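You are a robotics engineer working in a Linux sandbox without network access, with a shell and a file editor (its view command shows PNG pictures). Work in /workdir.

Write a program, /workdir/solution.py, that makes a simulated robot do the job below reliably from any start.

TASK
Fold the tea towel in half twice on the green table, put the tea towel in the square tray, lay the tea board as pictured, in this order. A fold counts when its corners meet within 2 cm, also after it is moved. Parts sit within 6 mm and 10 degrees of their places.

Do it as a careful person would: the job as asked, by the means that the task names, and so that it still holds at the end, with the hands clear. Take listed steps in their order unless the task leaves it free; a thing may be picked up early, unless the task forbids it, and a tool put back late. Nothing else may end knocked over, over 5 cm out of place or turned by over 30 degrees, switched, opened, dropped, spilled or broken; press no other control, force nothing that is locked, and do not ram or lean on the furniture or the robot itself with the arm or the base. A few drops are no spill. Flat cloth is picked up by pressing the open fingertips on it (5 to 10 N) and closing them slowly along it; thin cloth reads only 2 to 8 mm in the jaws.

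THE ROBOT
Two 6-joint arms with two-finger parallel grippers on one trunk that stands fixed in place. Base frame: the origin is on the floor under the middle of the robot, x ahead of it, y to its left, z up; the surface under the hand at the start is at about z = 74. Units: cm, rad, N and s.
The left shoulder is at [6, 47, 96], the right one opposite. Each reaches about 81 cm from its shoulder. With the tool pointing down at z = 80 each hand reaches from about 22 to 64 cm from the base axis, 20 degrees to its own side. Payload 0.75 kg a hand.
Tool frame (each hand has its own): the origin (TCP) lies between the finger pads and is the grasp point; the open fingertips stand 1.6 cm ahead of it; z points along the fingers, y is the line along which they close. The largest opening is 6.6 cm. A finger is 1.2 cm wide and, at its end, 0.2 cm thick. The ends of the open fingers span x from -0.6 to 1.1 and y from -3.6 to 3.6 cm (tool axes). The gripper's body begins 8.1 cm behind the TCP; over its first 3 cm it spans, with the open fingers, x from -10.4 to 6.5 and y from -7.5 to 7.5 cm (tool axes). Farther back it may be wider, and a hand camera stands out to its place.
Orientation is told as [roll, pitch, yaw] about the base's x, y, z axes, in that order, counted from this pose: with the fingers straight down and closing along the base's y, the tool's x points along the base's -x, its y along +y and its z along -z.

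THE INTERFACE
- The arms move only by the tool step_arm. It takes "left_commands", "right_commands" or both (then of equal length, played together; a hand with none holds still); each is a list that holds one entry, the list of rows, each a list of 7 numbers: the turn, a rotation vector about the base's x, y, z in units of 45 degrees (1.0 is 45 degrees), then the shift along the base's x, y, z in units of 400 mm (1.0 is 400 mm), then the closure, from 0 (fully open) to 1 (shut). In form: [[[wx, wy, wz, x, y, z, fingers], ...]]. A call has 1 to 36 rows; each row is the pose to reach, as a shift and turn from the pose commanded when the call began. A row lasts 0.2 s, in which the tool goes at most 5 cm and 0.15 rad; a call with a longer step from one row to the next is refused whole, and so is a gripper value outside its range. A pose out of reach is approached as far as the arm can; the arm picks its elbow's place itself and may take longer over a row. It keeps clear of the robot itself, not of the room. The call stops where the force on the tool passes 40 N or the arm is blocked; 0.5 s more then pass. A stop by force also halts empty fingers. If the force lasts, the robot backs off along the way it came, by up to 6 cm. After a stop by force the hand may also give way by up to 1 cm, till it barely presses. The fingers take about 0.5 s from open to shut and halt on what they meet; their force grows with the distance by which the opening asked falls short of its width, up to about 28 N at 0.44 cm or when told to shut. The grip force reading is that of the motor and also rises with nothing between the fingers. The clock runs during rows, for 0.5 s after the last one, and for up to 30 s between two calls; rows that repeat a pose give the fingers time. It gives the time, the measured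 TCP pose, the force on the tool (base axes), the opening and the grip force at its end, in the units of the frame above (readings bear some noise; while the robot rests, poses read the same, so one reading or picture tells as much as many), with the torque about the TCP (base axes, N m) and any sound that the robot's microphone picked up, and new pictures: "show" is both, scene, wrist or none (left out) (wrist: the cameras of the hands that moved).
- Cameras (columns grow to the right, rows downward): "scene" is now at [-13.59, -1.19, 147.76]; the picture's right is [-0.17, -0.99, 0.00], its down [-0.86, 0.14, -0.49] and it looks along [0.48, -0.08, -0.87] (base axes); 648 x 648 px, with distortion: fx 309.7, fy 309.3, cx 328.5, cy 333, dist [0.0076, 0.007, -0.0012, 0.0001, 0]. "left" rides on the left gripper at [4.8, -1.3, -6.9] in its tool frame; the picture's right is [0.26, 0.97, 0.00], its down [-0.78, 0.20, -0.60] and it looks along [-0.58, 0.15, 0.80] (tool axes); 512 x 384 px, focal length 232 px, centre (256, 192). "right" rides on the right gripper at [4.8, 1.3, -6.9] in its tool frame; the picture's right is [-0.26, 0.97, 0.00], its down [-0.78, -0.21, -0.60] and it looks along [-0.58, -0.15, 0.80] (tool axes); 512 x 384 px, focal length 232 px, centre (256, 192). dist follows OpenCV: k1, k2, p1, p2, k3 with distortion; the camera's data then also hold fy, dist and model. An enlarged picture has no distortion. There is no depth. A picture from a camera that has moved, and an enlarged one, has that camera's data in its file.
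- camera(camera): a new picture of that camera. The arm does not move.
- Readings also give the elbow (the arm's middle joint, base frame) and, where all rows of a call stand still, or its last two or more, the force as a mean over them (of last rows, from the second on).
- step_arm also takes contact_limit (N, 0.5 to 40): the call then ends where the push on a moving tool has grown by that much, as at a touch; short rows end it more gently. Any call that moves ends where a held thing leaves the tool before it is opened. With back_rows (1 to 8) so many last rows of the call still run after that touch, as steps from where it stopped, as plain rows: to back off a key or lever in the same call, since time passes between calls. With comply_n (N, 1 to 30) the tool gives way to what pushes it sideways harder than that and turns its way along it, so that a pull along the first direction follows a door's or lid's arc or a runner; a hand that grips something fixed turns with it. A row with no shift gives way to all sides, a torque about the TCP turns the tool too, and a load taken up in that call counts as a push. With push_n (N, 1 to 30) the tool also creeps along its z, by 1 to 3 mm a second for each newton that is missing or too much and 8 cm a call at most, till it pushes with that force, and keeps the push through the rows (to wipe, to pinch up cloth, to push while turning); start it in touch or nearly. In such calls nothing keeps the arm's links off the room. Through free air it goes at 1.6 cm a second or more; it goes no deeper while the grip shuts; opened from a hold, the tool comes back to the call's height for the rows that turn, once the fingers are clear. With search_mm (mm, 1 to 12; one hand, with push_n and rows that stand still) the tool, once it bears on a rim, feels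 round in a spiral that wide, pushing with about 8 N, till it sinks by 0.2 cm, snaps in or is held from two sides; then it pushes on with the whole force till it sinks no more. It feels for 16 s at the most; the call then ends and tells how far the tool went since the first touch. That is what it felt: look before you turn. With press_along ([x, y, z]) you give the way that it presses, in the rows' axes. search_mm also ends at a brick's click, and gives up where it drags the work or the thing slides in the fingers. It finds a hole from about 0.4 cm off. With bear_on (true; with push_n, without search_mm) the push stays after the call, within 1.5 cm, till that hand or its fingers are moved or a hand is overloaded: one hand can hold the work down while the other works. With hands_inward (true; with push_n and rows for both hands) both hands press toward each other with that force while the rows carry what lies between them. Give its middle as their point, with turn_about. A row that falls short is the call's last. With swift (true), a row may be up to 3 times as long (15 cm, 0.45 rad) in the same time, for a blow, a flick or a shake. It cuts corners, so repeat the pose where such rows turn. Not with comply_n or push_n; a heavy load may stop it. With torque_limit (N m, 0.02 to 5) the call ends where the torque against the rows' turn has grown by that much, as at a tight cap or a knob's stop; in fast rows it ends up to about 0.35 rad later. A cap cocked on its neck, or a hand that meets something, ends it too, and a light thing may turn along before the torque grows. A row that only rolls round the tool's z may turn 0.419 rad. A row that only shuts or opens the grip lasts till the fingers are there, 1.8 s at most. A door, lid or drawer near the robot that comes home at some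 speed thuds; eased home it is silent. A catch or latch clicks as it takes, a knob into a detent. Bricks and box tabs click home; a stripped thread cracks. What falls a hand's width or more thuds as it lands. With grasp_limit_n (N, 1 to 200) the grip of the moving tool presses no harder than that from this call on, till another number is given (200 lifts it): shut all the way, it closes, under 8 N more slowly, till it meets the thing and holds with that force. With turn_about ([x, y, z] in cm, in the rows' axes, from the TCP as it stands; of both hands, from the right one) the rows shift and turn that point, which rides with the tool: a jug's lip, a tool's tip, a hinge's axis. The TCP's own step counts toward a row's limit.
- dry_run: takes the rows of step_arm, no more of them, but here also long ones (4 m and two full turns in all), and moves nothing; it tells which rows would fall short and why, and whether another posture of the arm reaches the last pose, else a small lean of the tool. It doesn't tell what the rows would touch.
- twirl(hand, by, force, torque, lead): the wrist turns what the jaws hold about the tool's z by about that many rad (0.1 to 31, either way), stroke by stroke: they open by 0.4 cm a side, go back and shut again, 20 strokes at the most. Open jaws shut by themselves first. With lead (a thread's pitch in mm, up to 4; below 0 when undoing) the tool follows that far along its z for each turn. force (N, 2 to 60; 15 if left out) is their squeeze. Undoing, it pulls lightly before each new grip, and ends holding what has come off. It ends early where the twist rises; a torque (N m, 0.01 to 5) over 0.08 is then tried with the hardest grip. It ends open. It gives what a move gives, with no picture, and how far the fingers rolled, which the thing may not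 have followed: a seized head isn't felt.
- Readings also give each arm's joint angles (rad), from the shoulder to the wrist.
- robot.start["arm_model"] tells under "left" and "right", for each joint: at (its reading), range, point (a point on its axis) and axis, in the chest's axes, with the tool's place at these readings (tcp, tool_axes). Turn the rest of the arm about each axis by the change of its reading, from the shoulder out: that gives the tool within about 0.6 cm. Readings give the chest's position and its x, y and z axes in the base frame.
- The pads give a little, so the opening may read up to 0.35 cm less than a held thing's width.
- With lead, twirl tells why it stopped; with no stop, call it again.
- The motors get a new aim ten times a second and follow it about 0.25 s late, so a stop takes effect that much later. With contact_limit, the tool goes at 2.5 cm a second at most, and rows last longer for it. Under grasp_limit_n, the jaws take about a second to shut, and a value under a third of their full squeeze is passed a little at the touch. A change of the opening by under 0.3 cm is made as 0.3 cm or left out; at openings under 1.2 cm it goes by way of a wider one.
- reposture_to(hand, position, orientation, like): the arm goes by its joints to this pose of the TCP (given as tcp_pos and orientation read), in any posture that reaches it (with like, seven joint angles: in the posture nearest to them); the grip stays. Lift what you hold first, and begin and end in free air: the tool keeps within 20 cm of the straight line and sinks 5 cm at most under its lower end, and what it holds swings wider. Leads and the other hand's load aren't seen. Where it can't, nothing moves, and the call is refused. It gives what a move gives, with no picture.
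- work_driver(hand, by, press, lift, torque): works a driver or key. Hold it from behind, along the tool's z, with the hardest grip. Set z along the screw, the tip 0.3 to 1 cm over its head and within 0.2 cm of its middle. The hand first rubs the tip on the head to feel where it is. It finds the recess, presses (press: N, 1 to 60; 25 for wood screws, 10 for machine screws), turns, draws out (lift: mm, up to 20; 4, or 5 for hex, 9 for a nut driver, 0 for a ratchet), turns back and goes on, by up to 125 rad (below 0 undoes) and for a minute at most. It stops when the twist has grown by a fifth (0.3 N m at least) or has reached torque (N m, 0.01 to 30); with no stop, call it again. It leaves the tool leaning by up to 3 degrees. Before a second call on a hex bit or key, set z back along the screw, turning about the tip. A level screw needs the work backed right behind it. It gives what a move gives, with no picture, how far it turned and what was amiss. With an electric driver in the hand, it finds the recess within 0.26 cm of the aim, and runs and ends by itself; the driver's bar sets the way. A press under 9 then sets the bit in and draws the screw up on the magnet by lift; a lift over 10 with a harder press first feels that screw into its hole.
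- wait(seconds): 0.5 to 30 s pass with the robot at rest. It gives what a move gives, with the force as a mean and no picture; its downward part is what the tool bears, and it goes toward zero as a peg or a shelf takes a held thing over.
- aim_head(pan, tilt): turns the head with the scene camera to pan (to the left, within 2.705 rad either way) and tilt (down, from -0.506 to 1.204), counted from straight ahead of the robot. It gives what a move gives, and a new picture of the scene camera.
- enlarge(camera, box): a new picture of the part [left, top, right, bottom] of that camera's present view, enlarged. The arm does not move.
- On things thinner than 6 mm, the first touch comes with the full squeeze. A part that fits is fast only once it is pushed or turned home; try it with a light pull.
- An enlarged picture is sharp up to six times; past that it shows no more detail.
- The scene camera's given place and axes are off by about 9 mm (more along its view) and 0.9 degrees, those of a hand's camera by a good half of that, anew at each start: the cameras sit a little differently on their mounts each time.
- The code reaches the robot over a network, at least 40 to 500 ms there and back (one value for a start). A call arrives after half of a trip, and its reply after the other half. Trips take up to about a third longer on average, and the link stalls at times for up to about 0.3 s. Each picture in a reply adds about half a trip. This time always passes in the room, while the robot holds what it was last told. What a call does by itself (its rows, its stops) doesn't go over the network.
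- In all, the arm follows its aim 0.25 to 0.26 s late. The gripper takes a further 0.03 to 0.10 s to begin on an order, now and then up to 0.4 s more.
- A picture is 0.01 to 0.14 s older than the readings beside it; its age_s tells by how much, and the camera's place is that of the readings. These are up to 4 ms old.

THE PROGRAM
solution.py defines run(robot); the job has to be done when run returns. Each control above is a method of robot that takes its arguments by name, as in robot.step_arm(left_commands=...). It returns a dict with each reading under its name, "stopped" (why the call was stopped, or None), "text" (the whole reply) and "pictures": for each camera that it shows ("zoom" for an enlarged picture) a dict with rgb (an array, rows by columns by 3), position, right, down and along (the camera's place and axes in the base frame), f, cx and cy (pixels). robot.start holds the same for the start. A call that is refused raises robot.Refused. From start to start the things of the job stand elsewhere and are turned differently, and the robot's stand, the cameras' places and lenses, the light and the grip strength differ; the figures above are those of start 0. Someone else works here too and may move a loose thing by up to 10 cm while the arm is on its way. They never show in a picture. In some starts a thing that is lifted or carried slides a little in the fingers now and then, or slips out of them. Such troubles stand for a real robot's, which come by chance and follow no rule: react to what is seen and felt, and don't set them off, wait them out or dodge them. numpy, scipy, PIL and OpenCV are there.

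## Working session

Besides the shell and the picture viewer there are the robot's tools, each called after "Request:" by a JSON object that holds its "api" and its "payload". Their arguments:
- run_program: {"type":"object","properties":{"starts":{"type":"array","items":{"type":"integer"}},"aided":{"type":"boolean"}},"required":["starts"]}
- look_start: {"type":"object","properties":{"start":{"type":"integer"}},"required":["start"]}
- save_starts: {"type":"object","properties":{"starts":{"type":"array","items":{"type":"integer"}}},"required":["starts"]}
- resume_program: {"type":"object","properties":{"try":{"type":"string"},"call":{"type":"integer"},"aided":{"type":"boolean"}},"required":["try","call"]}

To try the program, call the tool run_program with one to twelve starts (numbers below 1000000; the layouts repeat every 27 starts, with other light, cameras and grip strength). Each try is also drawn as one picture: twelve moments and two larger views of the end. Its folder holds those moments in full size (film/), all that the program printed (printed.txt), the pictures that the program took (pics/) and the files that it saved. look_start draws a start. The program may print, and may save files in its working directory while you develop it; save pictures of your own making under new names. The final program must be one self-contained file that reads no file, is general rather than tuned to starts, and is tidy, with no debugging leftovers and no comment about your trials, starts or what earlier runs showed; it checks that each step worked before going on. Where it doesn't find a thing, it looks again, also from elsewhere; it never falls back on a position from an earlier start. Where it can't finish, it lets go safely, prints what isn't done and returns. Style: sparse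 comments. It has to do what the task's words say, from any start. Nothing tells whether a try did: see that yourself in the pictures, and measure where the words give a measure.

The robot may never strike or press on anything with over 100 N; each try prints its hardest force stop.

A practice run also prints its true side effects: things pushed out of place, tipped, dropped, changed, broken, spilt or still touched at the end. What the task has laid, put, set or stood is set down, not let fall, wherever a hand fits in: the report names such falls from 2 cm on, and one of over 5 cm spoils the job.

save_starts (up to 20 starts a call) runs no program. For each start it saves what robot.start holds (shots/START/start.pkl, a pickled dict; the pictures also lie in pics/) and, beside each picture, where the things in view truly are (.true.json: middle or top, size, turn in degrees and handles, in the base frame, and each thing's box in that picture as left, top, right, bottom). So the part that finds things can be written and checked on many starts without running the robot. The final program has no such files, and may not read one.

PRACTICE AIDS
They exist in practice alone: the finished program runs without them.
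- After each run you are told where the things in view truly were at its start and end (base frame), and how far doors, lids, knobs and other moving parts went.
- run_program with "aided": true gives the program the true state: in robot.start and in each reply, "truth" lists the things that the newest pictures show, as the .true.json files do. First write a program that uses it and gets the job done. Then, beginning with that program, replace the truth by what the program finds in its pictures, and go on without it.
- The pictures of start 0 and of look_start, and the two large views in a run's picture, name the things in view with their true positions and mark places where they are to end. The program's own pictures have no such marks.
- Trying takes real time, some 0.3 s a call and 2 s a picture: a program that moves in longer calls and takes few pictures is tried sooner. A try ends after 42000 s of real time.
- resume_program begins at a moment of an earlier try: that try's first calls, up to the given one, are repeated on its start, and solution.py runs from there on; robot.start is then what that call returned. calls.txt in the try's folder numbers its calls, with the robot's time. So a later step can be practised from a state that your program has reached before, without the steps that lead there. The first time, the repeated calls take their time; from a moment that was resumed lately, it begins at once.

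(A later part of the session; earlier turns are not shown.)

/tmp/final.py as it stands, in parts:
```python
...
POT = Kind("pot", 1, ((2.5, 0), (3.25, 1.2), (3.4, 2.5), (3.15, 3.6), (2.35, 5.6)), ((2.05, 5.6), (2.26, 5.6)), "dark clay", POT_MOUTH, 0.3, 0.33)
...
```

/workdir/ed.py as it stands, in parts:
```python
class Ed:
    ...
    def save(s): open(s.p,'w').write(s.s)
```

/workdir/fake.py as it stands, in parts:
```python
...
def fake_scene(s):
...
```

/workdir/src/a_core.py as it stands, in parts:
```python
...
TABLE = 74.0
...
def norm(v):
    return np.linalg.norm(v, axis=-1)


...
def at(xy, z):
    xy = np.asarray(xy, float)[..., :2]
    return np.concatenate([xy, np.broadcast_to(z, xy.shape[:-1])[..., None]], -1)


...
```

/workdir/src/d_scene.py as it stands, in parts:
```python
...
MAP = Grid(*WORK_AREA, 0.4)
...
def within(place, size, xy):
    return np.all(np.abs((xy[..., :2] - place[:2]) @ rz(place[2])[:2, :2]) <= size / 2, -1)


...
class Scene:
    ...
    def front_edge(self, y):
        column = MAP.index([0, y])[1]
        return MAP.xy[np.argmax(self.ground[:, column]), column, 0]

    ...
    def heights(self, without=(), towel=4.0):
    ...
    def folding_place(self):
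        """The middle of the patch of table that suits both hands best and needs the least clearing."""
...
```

```bash
cd /workdir && sed -n 1,110p src/c_things.py; cat exp/r20.py; cat exp/r19.py; cat exp/e18.py; cat exp/t3.py; cat exp/dev.py
```

```text
# ---------------------------------------------------------------- finding the tea things

@dataclass(frozen=True)
class Hold:
    height: float   # at which the fingers take a thing
    depth: float    # how far the fingertips go past that
    width: float    # between the fingers there

    def jaws(self, clearance=1.2):
        """The opening that leaves the fingers clear."""
        return 0.6 if self is POT_MOUTH else min(JAW, self.width + 2 * clearance)


POT_MOUTH, POT_WALL = Hold(5.6, 1.3, 2.2), Hold(5.6, 1.6, 0.75)


@dataclass(frozen=True)
class Kind:
    name: str
    count: int
    outline: tuple  # as (radius, height)
    rims: tuple     # circular edges, as (radius, height)
    face: str       # the tone inside the first rim
    usual: Hold
    sink: float     # how deep it sits in its place
    play: float     # how far off that place it may sit

    @property
    def radius(self):
        return max(radius for radius, _ in self.outline)

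    @property
    def height(self):
        return self.outline[-1][1]

    @property
    def span(self):
        return 6.6 if self is POT else self.radius

    @property
    def to_rim(self):
        return self.rims[0][1] * UP

    def hold(self, lean):
        """The fingers spread inside the pot's mouth; where they lean too far for that, they pinch its wall."""
        return POT_WALL if self is POT and lean > 0.45 else self.usual


STAND = Kind("cup stand", 3, ((2.85, 0), (2.85, 1.15)), ((2.86, 1.15), (1.83, 1.15)), "clay", Hold(0.85, 0.4, 5.7), 0.3, 0.33)
CUP = Kind("cup", 3, ((1.55, 0), (2.45, 1.5), (2.7, 4.0)), ((2.7, 4.0), (2.42, 4.0)), "white", Hold(3.6, 1.4, 5.4), 0.4, 0.4)
POT = Kind("pot", 1, ((2.5, 0), (3.25, 1.2), (3.4, 2.5), (3.15, 3.6), (2.35, 5.6)), ((2.05, 5.6), (2.26, 5.6)), "dark clay", POT_MOUTH, 0.3, 0.33)
INFUSER = Kind("infuser", 1, ((1.75, 0), (2.4, 3.55)), ((2.4, 3.55), (1.54, 3.55)), "steel", Hold(3.45, 0.8, 4.8), 3.35, 0.75)
LID = Kind("lid", 1, ((1.4, 0), (2.5, 0.5), (2.5, 0.7), (0.7, 3.0)), ((2.54, 0.72),), "clay", Hold(2.4, 0.65, 1.4), 0.5, 0.5)
KINDS = (POT, CUP, INFUSER, STAND, LID)
# The centre lines of the pot's handle and spout, as (distance from the axis toward the handle, height, radius).
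POT_LIMBS = (np.array([[3.0, 4.35, 0.4], [4.1, 4.55, 0.4], [5.1, 4.75, 0.4], [5.9, 4.3, 0.4], [6.15, 3.3, 0.4],
                       [5.9, 2.4, 0.4], [5.1, 1.95, 0.4], [3.4, 1.65, 0.4]]),
             np.array([[-3.4, 2.7, 0.8], [-4.6, 3.2, 0.65], [-5.2, 4.2, 0.45], [-5.55, 5.0, 0.35]]))
CIRCLE = heading(np.linspace(0, 2 * np.pi, 72, endpoint=False))


@dataclass(eq=False)
class Thing:
    kind: Kind
    foot: np.ndarray
    yaw: float = 0.0
    proof: float = 0.0
    tilt: float = 0.0


def fill_hull(mask, pixels, value=1):
    hull = cv2.convexHull(np.round(np.reshape(pixels, (-1, 2))).astype(np.int32))
    cv2.fillConvexPoly(mask, hull, value)
    return mask


def silhouette(view, thing):
    mask = np.zeros(view.rgb.shape[:2], np.uint8)
    fill_hull(mask, view.project(thing.foot + np.vstack([at(r * CIRCLE, z) for r, z in thing.kind.outline])))
    for limb in POT_LIMBS if thing.kind is POT else ():
        points = thing.foot + at(limb[:, :1] * heading(thing.yaw), limb[:, 1])
        discs = view.project(points)[:, None] + (limb[:, 2] * view.pixels_per_cm(points))[:, None, None] * CIRCLE
        for k in range(len(limb) - 1):
            fill_hull(mask, discs[k:k + 2])
    return mask


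def edges(view, grid, centre):
    """The products of the picture's slopes on the level plane through a point."""
    pixel = 1 / grid.step / view.pixels_per_cm(centre)
    blur = max(0.7, 0.6 * pixel)
    plane = cv2.GaussianBlur(grid.rectify(view, view.levels, centre[2]), (0, 0), blur)
    dx, dy = (slope * np.float32(np.hypot(blur, 1.2 * pixel)) for slope in np.gradient(plane, axis=(0, 1)))
    return np.stack([dx * dx, dx * dy, dy * dy]).sum(-1)


def edge_votes(products, c, s):
    """How clearly edges show that run across the direction (c, s), from 0 to 1."""
    xx, xy, yy = products
    across = np.abs(c * c * xx + 2 * c * s * xy + s * s * yy)
    edge = np.maximum(np.sqrt(across) - 2 * np.sqrt(np.abs(xx + yy - across)), 0)
    return edge / (edge + 0.08)


def fit_rims(view, kind, guess, reach):
    """The foot near a guess at which a kind's rims show best, and the share of them that shows."""
    step, n = 0.04, int(reach / 0.04)
    half = n + int(max(kind.rims)[0] / step) + 3
def run(robot): board_only(robot)
STARTS=[34,37,38,40,42,43,45,46,47,49,31,66]
def run(robot):
    k=STARTS.index(start_number())
    V.update(lateral=0.4*(k%2),square=k//2%2,narrow=(4.9,4.5,4.9)[k%3],depth=(2.0,2.0,1.6)[k%3]); log(V)
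    whole(robot,360,1)
import os
def rel(rig,out=AHEAD,order=None):
    c=towel_truth(rig); d=c[:,:2]-c[:,:2].mean(0); o=dict(zip('TABU',order))
    return ' '.join(f'{n}({d[o[n]]@out:.1f},{d[o[n]]@left_of(out):.1f},z{c[o[n],2]-TABLE:.1f})' for n in 'ATUB')+' top %.1f'%(rig.robot.truth['tea towel']['top_z']-TABLE)
def layers(c0,far):
    d=c0[:,:2]-c0[:,:2].mean(0); s=1 if far=='right' else -1
    return [int(np.argmax(d@(s*np.array(w)))) for w in ([1,1],[-1,1],[-1,-1],[1,-1])]
def strip_rel(rig,o):
    c=towel_truth(rig); return f'T-A {np.round(c[o[0]]-c[o[1]],1)[:2]} U-B {np.round(c[o[3]]-c[o[2]],1)[:2]}'
def absl(rig,o):
    c=towel_truth(rig)[o]-[0,0,TABLE]; return ' '.join(f'{n}({p[0]:.1f},{p[1]:.1f},z{p[2]:.1f})' for n,p in zip('ATUB',c[[1,0,3,2]]))
def say2(*a): print(*a); log('>>>',*a)
class Enough(Exception): pass
def start_number(): return int(os.getcwd().split('start')[-1].split('/')[0].split('_')[0]) if 'start' in os.getcwd() else 0
def instrument(robot,rig,scene,F,limit=1e9,cycles=9,shots=True):
    prep=F.prepare; S=dict(k=0,phase=0,last=0,cycle=0,spin=0.)
    def prepare(area=False):
        cl=prep(area); S['k']+=1; save_state(rig,scene,f"st{robot.n+1:03d}",place=F.place,o=S.get('o'))
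        log('   area %.2f'%(cl.area/TOWEL**2))
        return cl
    F.prepare=prepare
    def hook(name,f):
        g=getattr(F,name); setattr(F,name,lambda *a,**k:f(g,*a,**k))
    def carrying(g,c): r=g(c); S['spin']=r[2][1]; log('   carrying %.1f'%r[0],round(r[1].pitch,2),round(r[1].yaw,2),np.array(r[2][1:])); return r
    hook('plan_carrying',carrying)
    def turnplan(g,c):
        r=g(c)
        if S['phase']==2: log('   turning %.1f'%r[0],np.round(c,1).tolist())
        return r
    hook('plan_turning',turnplan)
    def halving(g,c,far): r=g(c,far); S.setdefault('fars',{})[far]=r[0]; S['far']=min(S['fars'],key=S['fars'].get); log('   halving',far,r[0],r[2]); return r
    hook('plan_halving',halving)
    def slide(g,gr,s): log('   slide',[(h,x.xy,round(x.pitch,2),np.atleast_2d(s[h])[-1]) for h,x in gr.items()]); return g(gr,s)
    hook('slide',slide)
    def passes(g,*a):
        if robot.t>limit: raise Enough()
        return g(*a)
    hook('plan_spreading',passes)
    def spread(g):
        S['cycle']+=1
        if S['cycle']>cycles: raise Enough()
        k=S['k']; r=g(); say2('flat after',S['k']-k-1,'t',robot.t); return r
    hook('spread',spread)
    def shot(tag,wrists=''):
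        if not shots: return
        hands=HANDS if S['phase']==2 else ['left']; tag=tag if S['phase']==2 else 't'+tag
        tp=[rig.position(h)+TIP*rig.axes(h)[:,2] for h in hands]; m=np.mean(tp,0); snap(rig,m[:2],tag,15,max(TABLE,m[2]-6))
        log('   @',tag,'jaws',*[rig.opening(h) for h in hands],'tips',*[np.round(p-[0,0,TABLE],1) for p in tp],absl(rig,S['o']))
        for h in hands:
            if h[0] in wrists: p=F.tips(h); snap(rig,p[:2],tag+h[0].upper(),6.5,p[2]+1.0,h)
    def phase(n):
        def f(g,*a,**k):
            S['phase']=S['last']=n
            if n==1: S['c0']=towel_truth(rig); S['fars']={}; log('   before',mism(rig))
            try: return g(*a,**k)
            finally:
                S['phase']=0
                if n==1: S['o']=layers(S['c0'],S['far']); log('LAYERS',S['o'])
        return f
    hook('fold_once',phase(1)); hook('fold_again',phase(2)); hook('to_tray',phase(3))
    def stage(g,cl):
        r=g(cl); o=S['o']
        try: fl=cl.flaws(TOWEL/2,TOWEL/2); fl=f'{np.round(fl[0],1)} {fl[1]:.1f} {fl[2]:.1f} ev {cl.evenness():.2f} corners {np.round(cl.corners,1).tolist()}'
        except Trouble: fl='-'
        log('   @ stage',r,absl(rig,o),fl); m=mism(rig)
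        say2(('','fold1','fold2','tray')[S['last']],'stage',r,*((m[1],strip_rel(rig,o)) if m[2]>20 else (m[-1],rel(rig,heading(S['spin']) if S['last']==3 else AHEAD,o))))
        return r
    hook('stage',stage)
    def clamp(g,*a):
        r=g(*a); say2('jaws',[rig.opening(h) for h in a[0]]) if not r else log('   jaws',[rig.opening(h) for h in a[0]]); shot('took','l'); return r
    hook('clamp',clamp)
    def enter(g,*a): r=g(*a); shot('in','lr'); return r
    hook('enter',enter)
    def follow(g,steps,**k):
        r=g(steps,**k)
        if S['phase']==2 and k.get('rows')==3: shot('rise','lr')
        if S['phase']==2 and k.get('rows')==4 or S['phase']==3 and k.get('speed')==1.8: shot('land')
        return r
    hook('follow',follow)
    def pressed(g,grips,push):
        r=g(grips,push)
        if S['phase']>=2: log('      press',*[np.round(F.tips(h)-at(x.xy,x.floor),2) for h,x in grips.items()])
        if S['phase']==3 and 'left' in grips and shots: p=F.tips('left'); snap(rig,p[:2],'toutL',6.5,p[2]+1.0,'left')
        return r
    hook('press',pressed)
    def turning(g,grips,starts,corners):
        r=g(grips,starts,corners)
        if S['phase']==2 and rig.closure['left']==1: log('   @ aim',np.round(corners,2).tolist(),'starts',starts,'end',[np.round(p+TIP*a[:,2],2) for p,a in r[-1].values()])
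        return r
    hook('turning',turning)
    return S
def keep(rig,v,tag,**kw):
    cv2.imwrite(f'w{rig.robot.n:04d}_{tag}.jpg',v.rgb[...,::-1],[cv2.IMWRITE_JPEG_QUALITY,95]); pickle.dump(dict(f=v.f,centre=v.centre,position=v.position,axes=v.axes,green=v.green,**kw),open(f'w{rig.robot.n:04d}_{tag}.pkl','wb'))
def watch_board():
    trace(Porter,'take','carry','set_aside','search','judge','recheck','make_way')
    for name in ('set_down','travel'):
        def w(f,name=name):
            def g(self,*a):
                r=f(self,*a)
                if not r: log('   FAILED',name)
                return r
            return g
        setattr(Porter,name,w(getattr(Porter,name)))
    lk=Rig.look
    def look(self,*a,**k): self.robot.view=lk(self,*a,**k); return self.robot.view
    Rig.look=look
    for name in ('observe','in_hand'):
        def w(f,name=name):
            def g(self,hand,a,*b):
                r=f(self,hand,a,*b); kind=a if b else a.kind; exp=b[0] if b else a.foot; got=r[0] if b else (r.foot if r else None)
                t=true_of(self.rig,self.scene,kind,exp); keep(self.rig,self.rig.robot.view,name,kind=kind.name,exp=exp,true=t)
                log(f'   #{self.rig.robot.n} {name} {kind.name} exp',exp,'seen-exp',None if got is None else got-exp,'true-exp',t and t[0]-exp,'tilt',t and t[1],'lev %.1f'%np.degrees(norm(turn_vector(r[1]))) if b else '' if not r else f'{np.degrees(r.tilt):.1f} proof {r.proof:.2f}','open',self.rig.opening(hand))
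                return r
            return g
        setattr(Porter,name,w(getattr(Porter,name)))
    fb=Scene.follow_board
    def follow_board(self,view):
        b=self.board; fb(self,view); t=self.rig.robot.truth.get('bamboo tea board')
        if b is not self.board: log('   BOARD moved',self.board-b,'true-mine',t and np.array(t['centre'][:2])-self.rig.robot.gauge-self.board[:2])
    Scene.follow_board=follow_board
def board_only(robot):
    robot,rig,scene=begin(robot); watch_board(); P=Porter(rig,scene)
    try: P.lay_board()
    except Trouble as e: say2('trouble',e); give_up(rig)
    except Exception: log(traceback.format_exc()); print('crash'); give_up(rig)
    final_report(rig,scene); say2('t',robot.t)
def whole(robot,limit,cycles,shots=True):
    robot,rig,scene=begin(robot); watch_folder(); watch_board(); trace(Folder,'smooth','comb','swivel','retrieve','rub','square_up')
    P=Porter(rig,scene); F=Folder(rig,scene,P); log('zone',F.place); instrument(robot,rig,scene,F,limit,cycles,shots)
    for step in (F.fold_and_stow,P.lay_board):
        try: step()
        except Enough: say2('enough'); rig.park()
        except Trouble as e: say2('trouble',e); give_up(rig)
        except Exception: log(traceback.format_exc()); print('crash'); give_up(rig)
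    final_report(rig,scene)
def fingers(rig,h):
    p,a=rig.pose(h); o=rig.opening(h)/2
    return np.round([p+a@(PAD+[0,s*o,0])-[0,0,TABLE] for s in (1,-1)],2).tolist()
def watch_folder(detail=False):
    trace(Folder,'fetch','unpinch','spread_by_one','stretch','trail','put_down','fold_once','fold_again','to_tray','lies_flat')
    def wrapm(name,after,before=None):
        f=getattr(Folder,name)
        def g(self,*a,**k):
            if before: before(self,*a)
            r=f(self,*a,**k); after(self,r,*a); return r
        setattr(Folder,name,g)
    def after_pinch(self,r,grips,*a):
        log(f'#{self.rig.robot.n} t={self.rig.robot.t} pinch',r,[(h,g.xy,round(np.degrees(g.yaw)),round(np.degrees(g.pitch)),'tip-aim',self.tips(h)-at(g.xy,TABLE),self.rig.opening(h)) for h,g in grips.items()])
    wrapm('pinch',after_pinch)
    def after_plan(self,r,cloth,*a): log('   plan',round(float(next(cloth.pairs())[0]),1),r and r[1:])
    wrapm('plan_spreading',after_plan)
    if detail:
        def mid(self): 
            hs=[h for h in HANDS if self.tips(h)[2]<TABLE+25] or HANDS; return np.mean([self.tips(h) for h in hs],0)
        def sn(self,tag): m=mid(self); snap(self.rig,m[:2],tag,13,max(TABLE,m[2]-6))
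        def after_follow(self,r,steps):
            log('      follow',r,[(h,self.tips(h)-[0,0,TABLE],'err',self.rig.position(h)-p[0]) for h,p in steps[-1].items()])
            if len(steps)>1: sn(self,'f')
        wrapm('follow',after_follow)
        wrapm('press',lambda self,r,grips,*a:log('      pressed',[(h,self.tips(h)-at(g.xy,TABLE)) for h,g in grips.items()]))
    def look(self,points,margin=3.0,floor=TABLE):
        rig=self.rig; view=rig.look("scene",at(points,floor),margin); t=rig.robot.truth.get('tea towel',{})
        n=f's{rig.robot.n:03d}'; cv2.imwrite(n+'.png',view.rgb[...,::-1]); tr=towel_truth(rig) if t else None
        pickle.dump(dict(f=view.f,centre=view.centre,position=view.position,axes=view.axes,green=view.green,corners=tr,floor=floor,ground=np.packbits(self.scene.ground),middle=(np.min(points,0)+np.max(points,0))/2,others=np.packbits(grown(self.scene.pixels_of_things(view),3))),open(n+'.pkl','wb'))
        log(f'#{rig.robot.n} t={rig.robot.t} rt={time.time()-_t0:.0f} SNAP',None if tr is None else np.round(tr-[0,0,TABLE],1).tolist(),'top',t.get('top_z'))
        return Cloth(view,(np.min(points,0)+np.max(points,0))/2,floor,grown(self.scene.pixels_of_things(view),3),self.scene.ground)
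    Folder.look=look
def flaws(cl,w,l):
    try: log('   flaws',cl.flaws(w,l),'corners',cl.corners.tolist() and np.round(cl.corners,1).tolist())
    except Trouble as e: log('   flaws',e)
def mism(rig):
    c=towel_truth(rig); return np.round(np.sort(cdist(c,c)[np.triu_indices(4,1)]),1).tolist()
def resume(robot,path,detail=True):
    d=pickle.load(open(path,'rb')); robot,rig,scene=load_state(robot,path); watch_folder(detail)
    F=Folder.__new__(Folder); F.rig,F.scene,F.porter=rig,scene,Porter(rig,scene); F.place=d['place']; F.home=F.place-2.3*AHEAD; F.zone=within(at(F.place,0.),FOLDING_SIZE,MAP.xy); F.map_room()
    return robot,rig,scene,F


import pickle, time, sys
np.set_printoptions(linewidth=200,suppress=True,precision=2)
_log=open('log.txt','w'); _t0=time.time()
def log(*a): print(*a,file=_log,flush=True)
class Spy:
    def __init__(s,robot): s._r=robot; s.start=robot.start; s.Refused=robot.Refused; s.n=0; s.truth={}; s.t=0; s._note(robot.start)
    def _note(s,r):
        s.t=r.get('time_s',s.t)
        if r.get('truth'):
            s.things=r['truth']; s.truth.update({t['name']:t for t in r['truth']})
    def __getattr__(s,k):
        f=getattr(s._r,k)
        def g(**kw):
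            r=f(**kw); s.n+=1; s._note(r)
            if r.get('stopped'): log('   [call',s.n,'stopped]',r['stopped'][:90])
            return r
        return g
def say(rig,h,tag=''):
    l=rig.reading; p,R=rig.pose(h)
    log(f'#{rig.robot.n} t={rig.robot.t} rt={time.time()-_t0:.0f}',tag,h,p,lean_and_yaw(h,p,R),'F',l[h+'_ft_force'],'open',l[h+'_opening'],l[h+'_grip_force'])
_adj=adjust
def adjust(rig,s,b):
    b,m=_adj(rig,s,b); log('adjust',b,[c[0][0] for c in s],m); return b,m
def dump_cal(rig,board,**kw):
    pickle.dump(dict(errors=rig.errors,head=rig.head_errors,board=board,mount=rig.mount,lens=rig.lens['scene'].__dict__,**kw),open('calib.pkl','wb'))
import functools, traceback
def trace(cls,*names):
    for name in names:
        def wrapit(f,name=name):
            @functools.wraps(f)
            def g(self,*a,**k):
                def sh(x):
                    if isinstance(x,Thing): return f'{x.kind.name}{x.foot}y{x.yaw:.2f}p{x.proof:.2f}'
                    if isinstance(x,Kind): return x.name
                    if isinstance(x,Cloth): return ''
                    if isinstance(x,Plan): return f'<{x.hand} c{x.cost:.1f} l{np.degrees(x.lean):.0f} {np.degrees(x.taking):.0f}>{np.degrees(x.setting):.0f}>'
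                    if isinstance(x,np.ndarray): return str(x) if x.size<9 else '.'
                    if isinstance(x,(tuple,list)): return '('+','.join(map(sh,x))+')'
                    if callable(x): return 'f'
                    if isinstance(x,float): return f'{x:.2f}'
                    return str(x)[:60]
                rb=self.rig.robot; pre=' '.join(map(sh,a)); n0=rb.n
                r=f(self,*a,**k)
                log(f'#{n0}-{rb.n} t={rb.t} rt={time.time()-_t0:.0f} {name} {pre} -> {sh(r)}')
                return r
            return g
        setattr(cls,name,wrapit(getattr(cls,name)))
def begin(robot):
    robot=Spy(robot); rig=Rig(robot); rig.park(); rig.aim_head(-0.08,0.87); pano=rig.raw_panorama(); board=calibrate(rig,pano)
    scene=Scene(rig,board,rig.calibrated('scene',pano)); dump_cal(rig,board,pano=pano.__dict__)
    log('scene',board,scene.tray,[(t.kind.name,t.foot[:2],round(t.proof,2)) for t in scene.loose])
    b=robot.truth.get('bamboo tea board'); robot.gauge=np.array(b['centre'][:2])-board[:2] if b else np.zeros(2); log('gauge',robot.gauge)
    return robot,rig,scene
KN={'cup stand':'cup stand','cup':'celadon cup','pot':'small clay pot','infuser':'steel infuser','lid':'clay lid'}
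def true_of(rig,scene,kind,foot):
    T=[t for t in getattr(rig.robot,'things',[]) if t['name']==KN[kind.name]]
    if not T: return None
    t=min(T,key=lambda t:norm(np.array(t['centre'][:2])-foot[:2]))
    return np.r_[np.array(t['centre'][:2])-rig.robot.gauge,t['foot_top_z'][0]],t.get('tilt')
def watch_porter():
    trace(Porter,'approach','take','carry','lay','set_aside','search')
    for name in ('observe','in_hand'):
        def w(f,name=name):
            def g(self,hand,a,*b):
                r=f(self,hand,a,*b); kind=a if b else a.kind; exp=b[0] if b else a.foot; got=r if b else (r.foot if r else None)
                t=true_of(self.rig,self.scene,kind,exp)
                log(f'   #{self.rig.robot.n} {name} {kind.name} exp',exp,'seen-exp',None if got is None else got-exp,'true-exp',t and t[0]-exp,'tilt',t and t[1],'' if b or not r else f'proof {r.proof:.2f} yaw {r.yaw:.2f}','open',self.rig.opening(hand))
                return r
            return g
        setattr(Porter,name,w(getattr(Porter,name)))
    def wg(f):
        def g(self,hand,position=None,axes=None,opening=None,**k):
            r=f(self,hand,position,axes,opening,**k)
            if position is not None: log('      go',position,'err',self.position(hand)-position)
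            return r
        return g
    Rig.go=wg(Rig.go)
def final_report(rig,scene):
    rig.park(); rig.look('scene',at(scene.board,TABLE),22); T=rig.robot.things
    b=[t for t in T if 'tea board' in t['name']][0]; B=np.array([*b['centre'][:2],np.radians(b['yaw'])])
    for t in T:
        if t['name'] in KN.values():
            p=(np.array(t['centre'][:2])-B[:2])@rz(B[2])[:2,:2]; R=np.vstack([POT_RING,STAND_RINGS]); d=(p-R)[np.argmin(norm(p-R))]
            log('FINAL',t['name'],d,'off %.2f'%norm(d),t['foot_top_z'],'tilt',t['tilt'],'yaw',t['yaw']-b['yaw'] if 'pot' in t['name'] else '')
def save_state(rig,scene,name='state',**kw):
    d=dict(rig={k:v for k,v in rig.__dict__.items() if k not in("robot","reading","lens","move")},lens={k:dict(rgb=v.rgb,f=v.f,centre=v.centre,position=v.position,axes=v.axes) for k,v in rig.lens.items()},
      scene={k:v for k,v in scene.__dict__.items() if k not in('rig','view','loose','laid')},loose=[(KINDS.index(t.kind),t.foot,t.yaw,t.proof) for t in scene.loose],laid=[(KINDS.index(t.kind),t.foot,t.yaw,t.proof) for t in scene.laid],gauge=rig.robot.gauge,n=rig.robot.n,**kw)
    rig.reading=rig.robot.wait(seconds=0.5); d['n']=rig.robot.n
    pickle.dump(d,open(name+'.pkl','wb')); log('STATE',name,'call',rig.robot.n,'t',rig.robot.t)
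def load_state(robot,path):
    d=pickle.load(open(path,'rb')); robot=Spy(robot); robot.n=d['n']; robot.gauge=d['gauge']
    rig=Rig.__new__(Rig); rig.__dict__.update(d['rig']); rig.robot=robot; rig.reading=robot.start; rig.lens={k:View(**v) for k,v in d['lens'].items()}
    scene=Scene.__new__(Scene); scene.__dict__.update(d['scene']); scene.rig=rig
    scene.loose,scene.laid=[[Thing(KINDS[k],f,y,p) for k,f,y,p in d[n]] for n in('loose','laid')]
    return robot,rig,scene
def towel_truth(rig):
    t=rig.robot.truth['tea towel']; return np.array(t['own_corners'])-at(rig.robot.gauge,0.)
def snap(rig,c,tag='',margin=21,z=TABLE,cam='scene'):
    v=rig.look(cam,at(c,z),margin); t=rig.robot.truth.get('tea towel',{})
    cv2.imwrite(f's{rig.robot.n:03d}_{tag}.png',v.rgb[...,::-1]); pickle.dump(dict(f=v.f,centre=v.centre,position=v.position,axes=v.axes,green=v.green,corners=towel_truth(rig)),open(f's{rig.robot.n:03d}_{tag}.pkl','wb'))
    log(f'#{rig.robot.n} t={rig.robot.t} rt={time.time()-_t0:.0f} SNAP {tag}',np.round(towel_truth(rig),1).tolist(),'open',t.get('lies_open'),'top',t.get('top_z'),'jaws',[rig.opening(h) for h in HANDS]); return v
```

```bash
cd /workdir && cat fake.py dry.py d14.py fz.py L.py
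```

```text
from L import *
from plans import things
import time
KN={'cup stand':STAND,'celadon cup':CUP,'small clay pot':POT,'steel infuser':INFUSER,'clay lid':LID}
def fake_scene(s):
    T=things(s); S=Scene.__new__(Scene); S.loose=[]; S.laid=[]; S.clutter=np.full(MAP.shape,TABLE)
    for t in T:
        n=t['name']; c=t.get('centre',t.get('top')); pl=np.array([c[0],c[1],np.radians(t.get('yaw',0))])
        if n in KN: S.loose.append(Thing(KN[n],at(c,TABLE),pl[2] if 'pot' in n else 0.))
        elif n=='basket': S.tray=pl
        elif 'tea board' in n: S.board=pl
        elif n=='green table': S.ground=within(pl,np.array(t['size'])+[0,2.5],MAP.xy); tab=c
        elif 'towel' in n:
            S.towel=fill_hull(np.zeros(MAP.shape,np.uint8),np.stack(MAP.index(np.array(t['corners']+t['own_corners'])),-1)[:,::-1])>0
    S.clutter[(MAP.xy[...,0]>tab[0]+14)&(MAP.xy[...,1]>tab[1]-44)&(MAP.xy[...,1]<tab[1]-2)]=TABLE+30
    S.clutter[(MAP.xy[...,1]>tab[1]+23)]=TABLE+2
    return S
def goals(b):
    G=[Thing(STAND,at(on_board(b,r),DECK)) for r in STAND_RINGS]; G.sort(key=lambda g:g.foot[1])
    G+=[Thing(CUP,g.foot+.8*UP) for g in G]; p=at(on_board(b,POT_RING),DECK)
    return G+[Thing(POT,p,b[2]),Thing(INFUSER,p+2.25*UP),Thing(LID,p+5.3*UP)]
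if __name__=='__main__':
  for s in range(27):
    t0=time.time(); S=fake_scene(s); S.towel[:]=False; P=Porter(None,S); out=[]
    for g in goals(S.board):
        c=[t for t in S.loose if t.kind is g.kind]
        if not c: out.append('MISSING'); continue
        t=min(c,key=lambda t:norm(t.foot-g.foot)); o=''
        for k in range(4):
            stop,pl=P.next_leg(t,g) or (None,None)
            if stop is None: o+='FAIL'; break
            r=carry_route(S,t,stop,pl); o+=f"{pl.hand[0]}{np.degrees(pl.lean):.0f}"; t.foot,t.yaw=stop.foot,stop.yaw
            if stop is g: break
        S.loose.remove(t); S.laid.append(t); out.append(g.kind.name[-3:]+':'+o)
    print(s,' '.join(out),round(time.time()-t0),flush=True)
# dry runs of Folder steps on saved states with a teleporting rig
from L import *
import time,sys
from seq import snapcloth
class FakeRig(Rig):
    def __init__(s):
        s.closure={h:0. for h in HANDS}; s.P={h:(PARK[h],tool(bearing(h,PARK[h]))) for h in HANDS}; s.worst=0; s.rows=0
    def pose(s,h): return s.P[h]
    def opening(s,h): return max(0.4,JAW*(1-s.closure[h]))
    def play(s,tracks,**o):
        for h,r in tracks.items():
            s.P[h]=r[-1][:2]; s.closure[h]=r[-1][2]; s.worst=max(s.worst,*(strain(h,p,a) for p,a,_ in r))
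        s.rows+=len(r)
def folder(path):
    d=pickle.load(open(path,'rb')); scene=Scene.__new__(Scene); scene.__dict__.update(d['scene']); rig=scene.rig=FakeRig()
    scene.loose,scene.laid=[[Thing(KINDS[k],f,y,p) for k,f,y,p in d[n]] for n in('loose','laid')]
    F=Folder.__new__(Folder); F.rig,F.scene,F.porter=rig,scene,Porter(rig,scene); F.place=d['place']; F.home=F.place-2.3*AHEAD; F.map_room()
    f=os.path.dirname(path)+'/s%03d.png'%(d['n']-1); v,cl=snapcloth(f); F.prepare=lambda *a:cl
    return F,cl,v
def states(run,s): return sorted(glob.glob(f'runs/{run}_start{s}/st*.pkl'),key=lambda p:int(p.split('/st')[-1][:-4]))
from dry import *
def why(F,steps,opening,twist):
    out=[]
    for h in HANDS:
        st=[strain(h,*s[h],twist) for s in steps]; sp=[F.room.spare(*s[h],opening) for s in steps]
        k=int(np.argmax(st)); q=inverse(h,*steps[k][h]); stretch=norm(steps[k][h][0]-HAND_LENGTH*steps[k][h][1][:,2]-SHOULDER[h])
        out.append(f'{h[0]} st{max(st):.2f}@{k}(q{np.round(q[[1,3,4,5]],2)} r{stretch:.0f}) sp{min(sp):.1f}@{np.argmin(sp)}' if max(st)>.8 else f'{h[0]} st{max(st):.2f} sp{min(sp):.1f}@{np.argmin(sp)}')
    return ' | '.join(out)+' gap %.1f'%min(hand_gap(s) for s in steps)
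def explain(F,corners):
    middles = (corners[:2] + corners[:1:-1]) / 2
    near = corners[:2].mean(0) - middles.mean(0)
    across, run = left_of(unit(near)), near - V["flap"] * unit(near)
    for more, skew in ((0,.08),(.2,.08),(0.,.32),(.2,.32)):
        grips = {hand: Grip(middle + side * RIDGE_INSET * across, angle_of(side * across) - skew * (side > 0), SCOOP_PITCH - 0.05 + side * (0.05 - more)) for (hand, side), middle in zip(SIDE.items(), middles)}
        starts = {hand: grip.inside(hand, V["depth"]) + run for hand, grip in grips.items()}
        steps = [{hand: grip.moved(shift).scooping(hand, depth, SCOOP_JAWS).pose() for hand, grip in grips.items()} for shift, depth in ((0, -1.5), (0, 2.2), (run, 2.2))]
        print('  ',more,skew,'gather',why(F,[poses(grips)],JAW,TWIST)); print('        scoop',why(F,steps,SCOOP_JAWS,TWIST)); print('        turn ',why(F,F.turning(grips,starts,corners),1.0,TWIST))
if __name__=='__main__':
  ims=[]
  for s in (34,46,47,31,66):
    p=states('078',s)[-1]; F,cl,v=folder(p); c=np.array([*cl.end(-1), *cl.end(1)[::-1]]); print(s,np.round(c,1).tolist(),F.scene.board,F.scene.tray); explain(F,c)
    h=F.scene.heights(); im=np.zeros(MAP.shape+(3,),np.uint8); im[F.scene.ground]=(170,210,170); im[h>TABLE]=np.stack([np.clip(200-(h-TABLE)*25,0,255)]*3,-1)[h>TABLE]; im[F.scene.towel]=(100,100,255)
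    ims.append(cv2.resize(np.ascontiguousarray(im[::-1,::-1]),None,fx=2,fy=2,interpolation=0))
  ims.append(0*ims[0]); save('pics/a.png',np.vstack([np.hstack(ims[i:i+2]) for i in range(0,6,2)]))
from fake import *
import sys
ims=[]
def vis(S,area,tag,old):
    h=S.heights(); im=np.zeros(MAP.shape+(3,),np.uint8); im[S.ground]=(170,210,170); im[area]=(230,240,200); im[h>TABLE]=np.stack([np.clip(160-(h-TABLE)*25,0,255)]*3,-1)[h>TABLE]
    im=np.ascontiguousarray(im[::-1,::-1]); px=lambda p:(MAP.shape[1]-1-int(MAP.index(p)[1]),MAP.shape[0]-1-int(MAP.index(p)[0]))
    for t,o in old:
        if norm(t.foot-o)>1: cv2.line(im,px(o),px(t.foot),(255,0,0),1)
    cv2.putText(im,tag,(4,16),0,.5,(255,255,255),1); return im
for s in range(27):
    t0=time.time(); S=fake_scene(s); P=Porter(None,S); S.survey=lambda:None; out=[]
    def carry(t,p,pl): out.append(f'{t.kind.name[-3:]}:{pl.hand[0]}{np.degrees(pl.lean):.0f}({pl.cost:.1f})'); t.foot=p.foot; return True
    P.carry=carry; old=[(t,t.foot.copy()) for t in S.loose]
    c=S.folding_place(); area=within(at(c,0.),FOLDING_SIZE,MAP.xy); P.clear(area)
    left=[t.kind.name for t in S.loose if MAP.distance_to(area)[MAP.index(t.foot)]<t.kind.span-.3]
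    print(s,c,out,'LEFT' if left else '',left,round(time.time()-t0),flush=True); ims.append(vis(S,area,str(s),old))
ims.append(0*ims[0]); save('pics/a.png',np.vstack([np.hstack(ims[i:i+4]) for i in range(0,28,4)]))
import glob,json,pickle,os
exec(''.join(open(f).read() for f in sorted(glob.glob('/workdir/src/*.py'))))
np.set_printoptions(linewidth=200,suppress=True,precision=2)
def load(f):
    p=json.load(open(f[:-4]+'.json')); p['rgb']=cv2.imread(f)[...,::-1].copy(); return View.of(p)
def save(f,rgb): cv2.imwrite(f,np.ascontiguousarray(rgb[...,::-1]))
def asview(d): return View(d['rgb'],d['f'],d['centre'],d['position'],d['axes'])
def rig_of(d):
    c=pickle.load(open(d+'/calib.pkl','rb')); r=Rig.__new__(Rig); r.errors=c['errors']; r.head_errors=c['head']; r.mount=c['mount']; r.green={k:load(d+f'/pics/000_{k}.png').table_colour() for k in ('scene','left','right')}; return r,c
def snapview(f):
    d=pickle.load(open(f[:-4]+'.pkl','rb')); v=View(cv2.imread(f)[...,::-1].copy(),d['f'],d['centre'],d['position'],d['axes'],d['green']); v.corners=d['corners']; return v
def top(v,c,half=19,step=.04,z=TABLE+.1,marks=()):
    g=Grid(np.array(c[:2])-half,np.array(c[:2])+half-step/2,step); im=np.ascontiguousarray(g.rectify(v,v.rgb,z))
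    for k,p in enumerate(marks):
        i,j=g.index(p); cv2.circle(im,(int(j),int(i)),4,(255,0,0),1)
    return np.ascontiguousarray(im[::-1,::-1])
```

```bash
cd /workdir && cat > lay.py <<'E'
from fake import *
ims=[]
for s in range(27):
    S=fake_scene(s); h=S.heights(S.loose,towel=0); im=np.zeros(MAP.shape+(3,),np.uint8); im[S.ground]=(170,210,170); im[h>TABLE]=np.stack([np.clip(160-(h-TABLE)*25,0,255)]*3,-1)[h>TABLE]
    c=S.folding_place(); e=within(at(c,0.),np.array([28.5,28.5]),MAP.xy); im[e]=(200,200,255)
    for t in S.loose: im[norm(MAP.xy-t.foot[:2])<t.kind.radius]=(200,80,40) if t.kind is POT else (230,180,120)
    im=np.ascontiguousarray(im[::-1,::-1])[25:]; cv2.putText(im,str(s),(4,16),0,.5,(255,255,255),1); ims.append(im)
    print(s,c,'board',S.board,'tray',S.tray,'edge',S.front_edge(0))
ims.append(0*ims[0]); save('pics/a.png',np.vstack([np.hstack(ims[i:i+4]) for i in range(0,28,4)]))
E
python3 lay.py
```

```text
0 [44.  -4.4] board [ 44.6  -37.8   -1.48] tray [58.9  24.   -1.59] edge 24.39999999999997
1 [ 44.  -12.8] board [ 43.8  -43.5   -1.55] tray [55.4  16.    1.59] edge 24.39999999999997
2 [43.6  0. ] board [ 45.1  -33.5   -1.59] tray [55.7  33.   -1.41] edge 24.39999999999997
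3 [44.  0.] board [ 43.8  -33.5   -1.57] tray [67.7  32.2  -1.26] edge 24.39999999999997
4 [44.   7.6] board [ 40.7  -20.4    1.61] tray [41.5  38.1  -1.48] edge 19.19999999999999
5 [ 43.6 -15.6] board [ 42.8  -43.1   -1.61] tray [59.4 11.7 -0.1] edge 24.39999999999997
6 [44.  -4.8] board [ 40.   -44.4   -1.57] tray [56.4  24.   -1.43] edge 19.19999999999999
7 [48.4 -0.4] board [ 37.1  -31.2   -0.05] tray [52.6  26.5  -1.57] edge 19.19999999999999
8 [44.  -6.4] board [ 41.2  -34.1    1.52] tray [58.8  22.   -1.52] edge 24.39999999999997
9 [44. -4.] board [ 41.8  -40.    -1.68] tray [60.2  25.4  -1.48] edge 24.39999999999997
10 [43.6 -4. ] board [ 39.7  -35.9   -0.02] tray [58.6  22.9  -1.73] edge 24.39999999999997
11 [44.  -8.4] board [ 41.8  -40.8   -1.57] tray [58.   20.2  -0.03] edge 24.39999999999997
12 [44.  -0.8] board [ 45.1  -38.1   -1.62] tray [60.7  28.7  -1.59] edge 24.39999999999997
13 [43.6 -1.2] board [ 42.7  -31.5   -1.38] tray [61.5  28.4  -1.36] edge 24.39999999999997
14 [43.6  0. ] board [ 43.8  -33.5   -1.57] tray [56.6  32.5  -1.54] edge 24.39999999999997
15 [44.  0.] board [ 43.8  -33.5   -1.57] tray [58.   32.9  -1.71] edge 24.39999999999997
16 [44.  -9.6] board [ 43.8  -43.5   -1.57] tray [58.8  18.8  -1.71] edge 24.39999999999997
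17 [43.6 -6.4] board [ 43.8  -33.5   -1.57] tray [59.7  20.8   3.07] edge 24.39999999999997
18 [ 43.6 -14.4] board [ 42.   -42.1   -1.68] tray [57.6  12.7  -0.21] edge 24.39999999999997
19 [44.  -7.6] board [ 46.2  -44.4   -1.57] tray [57.2  22.1  -1.85] edge 24.39999999999997
20 [48.4 -7.6] board [ 48.8  -38.5   -1.57] tray [63.   20.8  -1.57] edge 29.199999999999953
21 [44.  -3.6] board [ 42.6  -31.4   -1.55] tray [60.7  35.9  -1.68] edge 24.39999999999997
22 [ 44.  -11.2] board [ 43.8  -48.5   -1.57] tray [66.1  16.2   2.98] edge 24.39999999999997
23 [ 43.6 -20.8] board [ 42.7  -47.6   -1.61] tray [58.    5.    0.02] edge 24.39999999999997
24 [ 44.  -15.2] board [ 44.6  -42.     1.55] tray [58.   12.2   0.03] edge 24.39999999999997
25 [44.  -6.4] board [ 43.8  -43.5   -1.57] tray [55.1  22.9  -1.75] edge 24.39999999999997
26 [43.6  0. ] board [ 43.8  -33.5   -1.57] tray [61.3  34.8  -1.61] edge 24.39999999999997
```

View /workdir/pics/a.png

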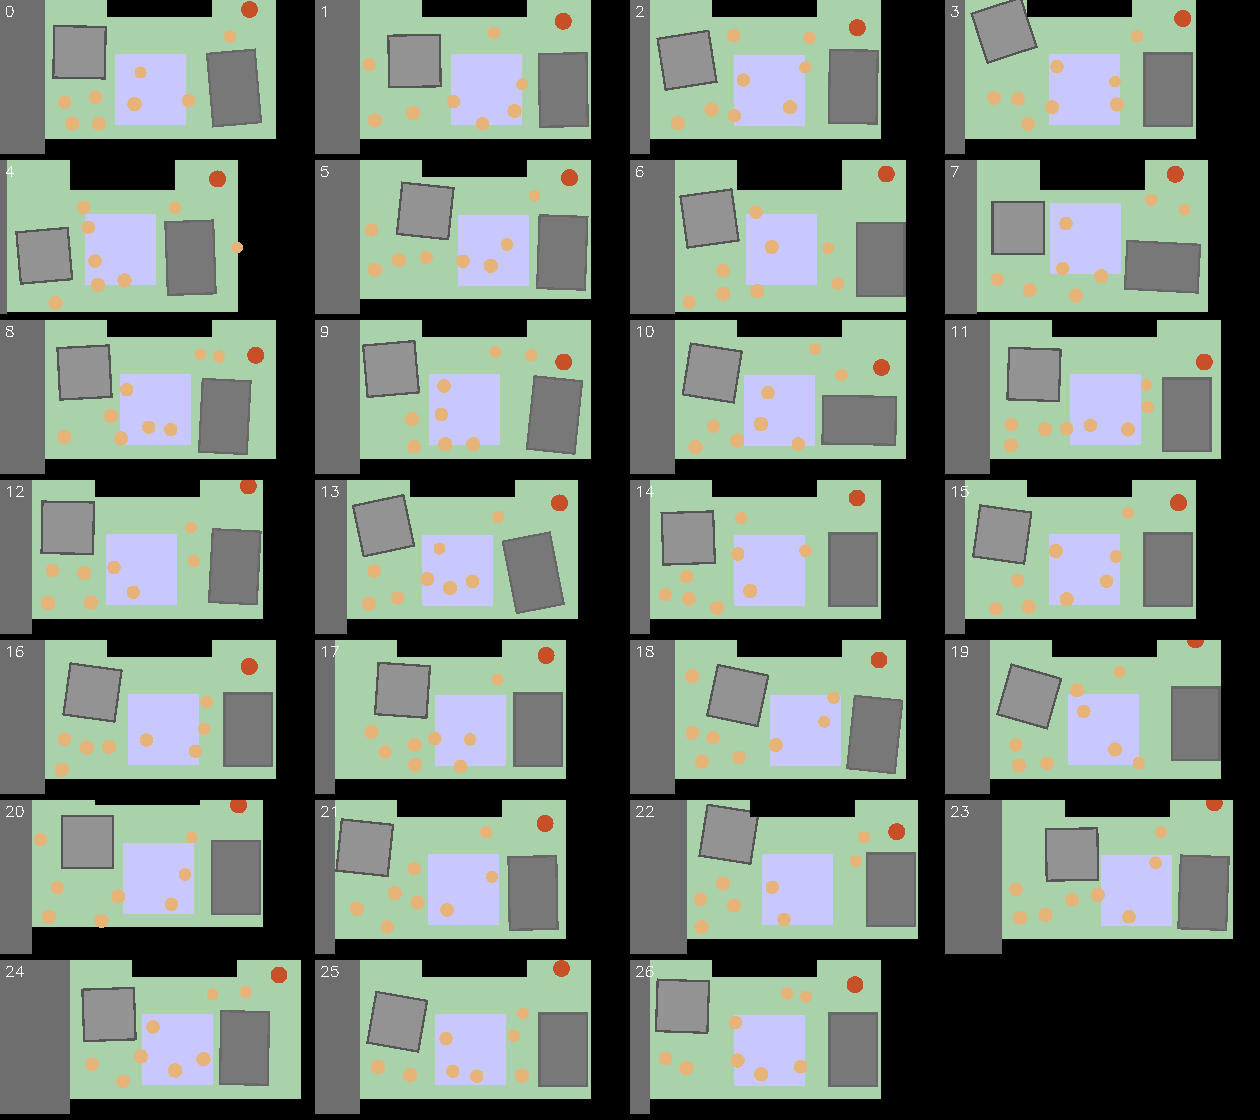

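```bash
cd /workdir && for d in runs/076_* runs/077_* runs/078_*; do if grep -q '@ in' $d/log.txt; then echo == $d; grep -E "^\{|@ (rise|in|took|land|stage|aim)|>>>" $d/log.txt | cut -c1-230 | head -24; fi; done 2>/dev/null | head -150
```

```text
== runs/076_start41
   @ rise jaws 4.03 4.12 tips [32.1  2.9  3.7] [32.2 -6.9  3.7] A(28.6,4.0,z0.1) T(28.8,4.6,z0.1) U(56.8,4.8,z0.2) B(56.9,4.5,z0.1)
   @ in jaws 3.72 3.81 tips [31.7  1.2  1.5] [31.9 -5.2  1.5] A(28.4,2.4,z0.1) T(28.5,1.4,z0.3) U(56.7,4.8,z0.2) B(56.8,4.6,z0.1)
   @ took jaws 0.15 0.22 tips [31.8  2.2  0.8] [31.8 -6.7  0.4] A(28.5,3.6,z0.1) T(28.6,3.0,z1.1) U(56.7,4.8,z0.2) B(56.8,4.6,z0.1)
   @ land jaws 0.15 0.22 tips [54.  2.  1.] [54.  -7.   1.1] A(45.0,-4.6,z1.0) T(56.6,1.2,z3.0) U(55.7,4.9,z0.2) B(55.9,4.7,z0.1)
>>> fold2 a 15.8 A(-8.8,-6.8,z1.0) T(4.5,1.7,z0.1) U(2.0,2.6,z0.2) B(2.2,2.5,z0.1) top 3.6
== runs/077_start41
   @ rise jaws 4.84 4.84 tips [33.7  2.9  3.8] [33.8 -7.   3.7] A(28.3,4.2,z0.1) T(28.1,4.8,z0.3) U(56.3,5.0,z0.2) B(56.4,4.8,z0.1)
>>> entry 5.3 stays 0.0
   @ rise jaws 4.84 5.12 tips [35.5  3.1  3.3] [35.7 -7.   3.6] A(28.4,4.3,z0.1) T(28.2,4.8,z0.4) U(55.9,5.0,z0.2) B(56.0,4.8,z0.1)
>>> entry 7.1 stays 0.09999999999999787
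   @ rise jaws 5.12 4.87 tips [37.1  2.7  3.4] [37.1 -7.1  3.6] A(28.6,4.6,z0.1) T(28.1,5.0,z0.4) U(55.7,5.0,z0.2) B(55.8,4.9,z0.1)
   @ in jaws 3.91 3.88 tips [36.9  1.2  1.6] [37.1 -5.7  1.4] A(28.7,4.5,z0.1) T(28.5,4.7,z0.3) U(55.6,5.1,z0.2) B(55.8,4.9,z0.1)
   @ took jaws 0.22 0.22 tips [30.6  1.7  0.7] [30.5 -6.4  0.7] A(27.2,3.7,z1.0) T(27.1,3.6,z2.4) U(55.2,5.1,z0.2) B(55.4,4.9,z0.1)
   @ land jaws 0.22 0.22 tips [53.4  1.8  1.2] [53.7 -6.   1.5] A(56.3,1.5,z3.7) T(56.1,3.4,z3.6) U(53.5,5.0,z0.2) B(53.7,4.9,z0.1)
>>> fold2 a 3.5 A(1.7,-0.5,z0.3) T(1.6,0.2,z0.1) U(-1.7,0.3,z0.2) B(-1.5,0.1,z0.1) top 2.1
>>> tray 3.7 A(1.6,-0.3,z0.8) T(1.8,-0.1,z0.6) U(-1.6,0.4,z0.6) B(-1.9,0.0,z0.6) top 2.3
== runs/078_start40
{'flap': 2.8, 'narrow': 4.9, 'depth': 2.0, 'flat': 1.2, 'apart': 0.5, 'bias': 0.6, 'flap2': 5.3, 'narrow2': 4.6, 'depth2': 2.4, 'lateral': 0.4, 'square': 1}
>>> flat after 6 t 329.2
   @ stage 1 A(27.1,-1.9,z0.1) T(26.5,-1.5,z0.2) U(55.0,-0.8,z0.2) B(55.6,-1.2,z0.1) [-0.6 14.1  0.3 14.7] 0.7 0.6 ev 0.58 corners [[26.8, -1.0], [27.2, -14.7], [55.6, -15.5], [55.7, -1.0]]
>>> fold1 stage 1 0.7 T-A [-0.6  0.4] U-B [-0.6  0.4]
   @ rise jaws 4.97 5.0 tips [41.1 -3.4  3.7] [ 41.2 -12.7   3.6] A(27.9,-1.8,z0.1) T(27.4,-1.4,z0.3) U(55.0,-0.9,z0.2) B(55.6,-1.2,z0.1)
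   @ in jaws 3.75 3.81 tips [40.8 -4.6  1.4] [ 41.1 -11.2   1.4] A(27.9,-1.8,z0.1) T(27.5,-1.3,z0.2) U(54.8,-0.8,z0.2) B(55.2,-1.0,z0.1)
   @ took jaws 0.27 0.24 tips [29.4 -3.6  0.8] [ 29.7 -11.9   0.9] A(27.1,-1.9,z1.3) T(26.7,-1.8,z1.9) U(54.7,-0.9,z0.2) B(55.1,-1.0,z0.1)
   @ aim [[26.56, -1.36], [27.08, -14.18], [55.28, -15.45], [55.38, -1.07]] starts {'left': array([29.45, -3.56]), 'right': array([ 29.72, -11.92])} end [array([51.97, -2.86, 75.6 ]), array([ 51.98, -12.23,  75.6 ])]
   @ land jaws 0.24 0.22 tips [51.7 -3.   1.6] [ 51.8 -12.1   1.6] A(53.9,-2.7,z3.6) T(53.4,-1.8,z3.9) U(54.9,-0.9,z0.2) B(55.2,-1.0,z0.1)
   @ stage 2 A(54.6,-1.0,z0.9) T(54.7,-0.7,z0.4) U(54.9,-0.9,z0.2) B(55.2,-1.0,z0.1) [ 0.1 -0.3  0.1 -0.1] 0.5 0.4 ev 0.27 corners [[41.6, -1.3], [42.2, -15.6], [56.2, -15.3], [55.7, -1.0]]
>>> fold2 stage 2 1.0 A(-0.3,-0.1,z0.9) T(-0.2,0.2,z0.4) U(0.0,0.0,z0.2) B(0.3,-0.1,z0.1) top 1.9
   @ stage 3 A(63.0,38.6,z1.1) T(62.9,38.7,z0.7) U(63.1,38.3,z0.6) B(63.3,38.2,z0.6) [-0.1 -0.2  0.   0.3] 0.6 0.8 ev 0.37 corners [[52.0, 32.3], [58.9, 19.9], [71.5, 26.1], [64.9, 38.8]]
>>> tray stage 3 0.7 A(0.0,0.2,z1.1) T(-0.0,0.3,z0.7) U(-0.1,-0.1,z0.6) B(0.1,-0.3,z0.6) top 3.1
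== runs/078_start42
{'flap': 2.8, 'narrow': 4.5, 'depth': 2.0, 'flat': 1.2, 'apart': 0.5, 'bias': 0.6, 'flap2': 5.3, 'narrow2': 4.6, 'depth2': 2.4, 'lateral': 0.0, 'square': 0}
>>> flat after 4 t 241.9
   @ stage 1 A(27.5,4.0,z0.3) T(28.0,5.0,z0.2) U(56.3,3.8,z0.2) B(55.8,3.7,z0.1) [-0.2 14.6  0.1 15.1] 0.5 0.7 ev 0.77 corners [[27.3, 4.8], [27.0, -9.3], [55.8, -9.9], [56.7, 4.4]]
>>> fold1 stage 1 1.1 T-A [0.5 1. ] U-B [0.5 0.1]
   @ rise jaws 4.39 4.39 tips [41.6  2.5  3.5] [41.3 -7.5  3.5] A(28.3,4.1,z0.3) T(28.9,5.0,z0.2) U(55.6,3.7,z0.2) B(55.3,3.7,z0.1)
   @ in jaws 3.8 3.8 tips [41.4  1.1  1.6] [41.4 -5.8  1.4] A(28.3,4.1,z0.2) T(28.9,4.9,z0.2) U(55.7,3.8,z0.2) B(55.4,3.7,z0.1)
   @ took jaws 0.26 0.33 tips [29.8  2.3  0.9] [29.3 -6.3  0.8] A(22.0,3.8,z-3.1) T(21.8,4.5,z-2.5) U(47.2,4.1,z0.2) B(46.8,4.2,z0.1)
   @ aim [[23.56, 4.98], [23.31, -9.05], [55.92, -10.03], [56.59, 4.13]] starts {'left': array([29.76,  2.28]), 'right': array([29.35, -6.3 ])} end [array([49.63,  2.34, 75.6 ]), array([49.48, -7.25, 75.6 ])]
   @ land jaws 0.3 0.33 tips [49.4  1.9  1.7] [49.2 -6.8  1.9] A(43.9,1.8,z2.7) T(45.7,0.2,z1.7) U(47.9,4.0,z0.1) B(47.5,4.1,z0.1)
   @ stage 2 A(44.4,2.6,z1.9) T(46.3,1.0,z1.1) U(48.0,4.0,z0.1) B(47.5,4.0,z0.1) [ 0.5  1.2 -0.7 -1.8] 1.0 1.5 ev 0.08 corners [[40.7, 4.5], [40.8, -10.3], [56.3, -9.0], [53.1, 4.1]]
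>>> fold2 stage 2 4.3 A(-2.1,-0.3,z1.9) T(-0.2,-1.9,z1.1) U(1.5,1.1,z0.1) B(1.0,1.1,z0.1) top 4.8
   @ stage 0 A(53.4,40.4,z4.6) T(56.7,41.5,z4.2) U(62.4,27.4,z0.6) B(61.4,28.5,z0.6) [ 2.7 -4.8 19.4  3.4] 4.7 11.6 ev -0.40 corners [[57.3, 43.7], [51.6, 27.7], [56.3, 19.5], [74.4, 47.9]]
>>> tray stage 0 16.3 A(-3.9,6.8,z4.6) T(-0.5,7.3,z4.2) U(2.6,-7.6,z0.6) B(1.8,-6.4,z0.6) top 5.3
>>> enough
>>> trouble a infuser could not be put in its place
```

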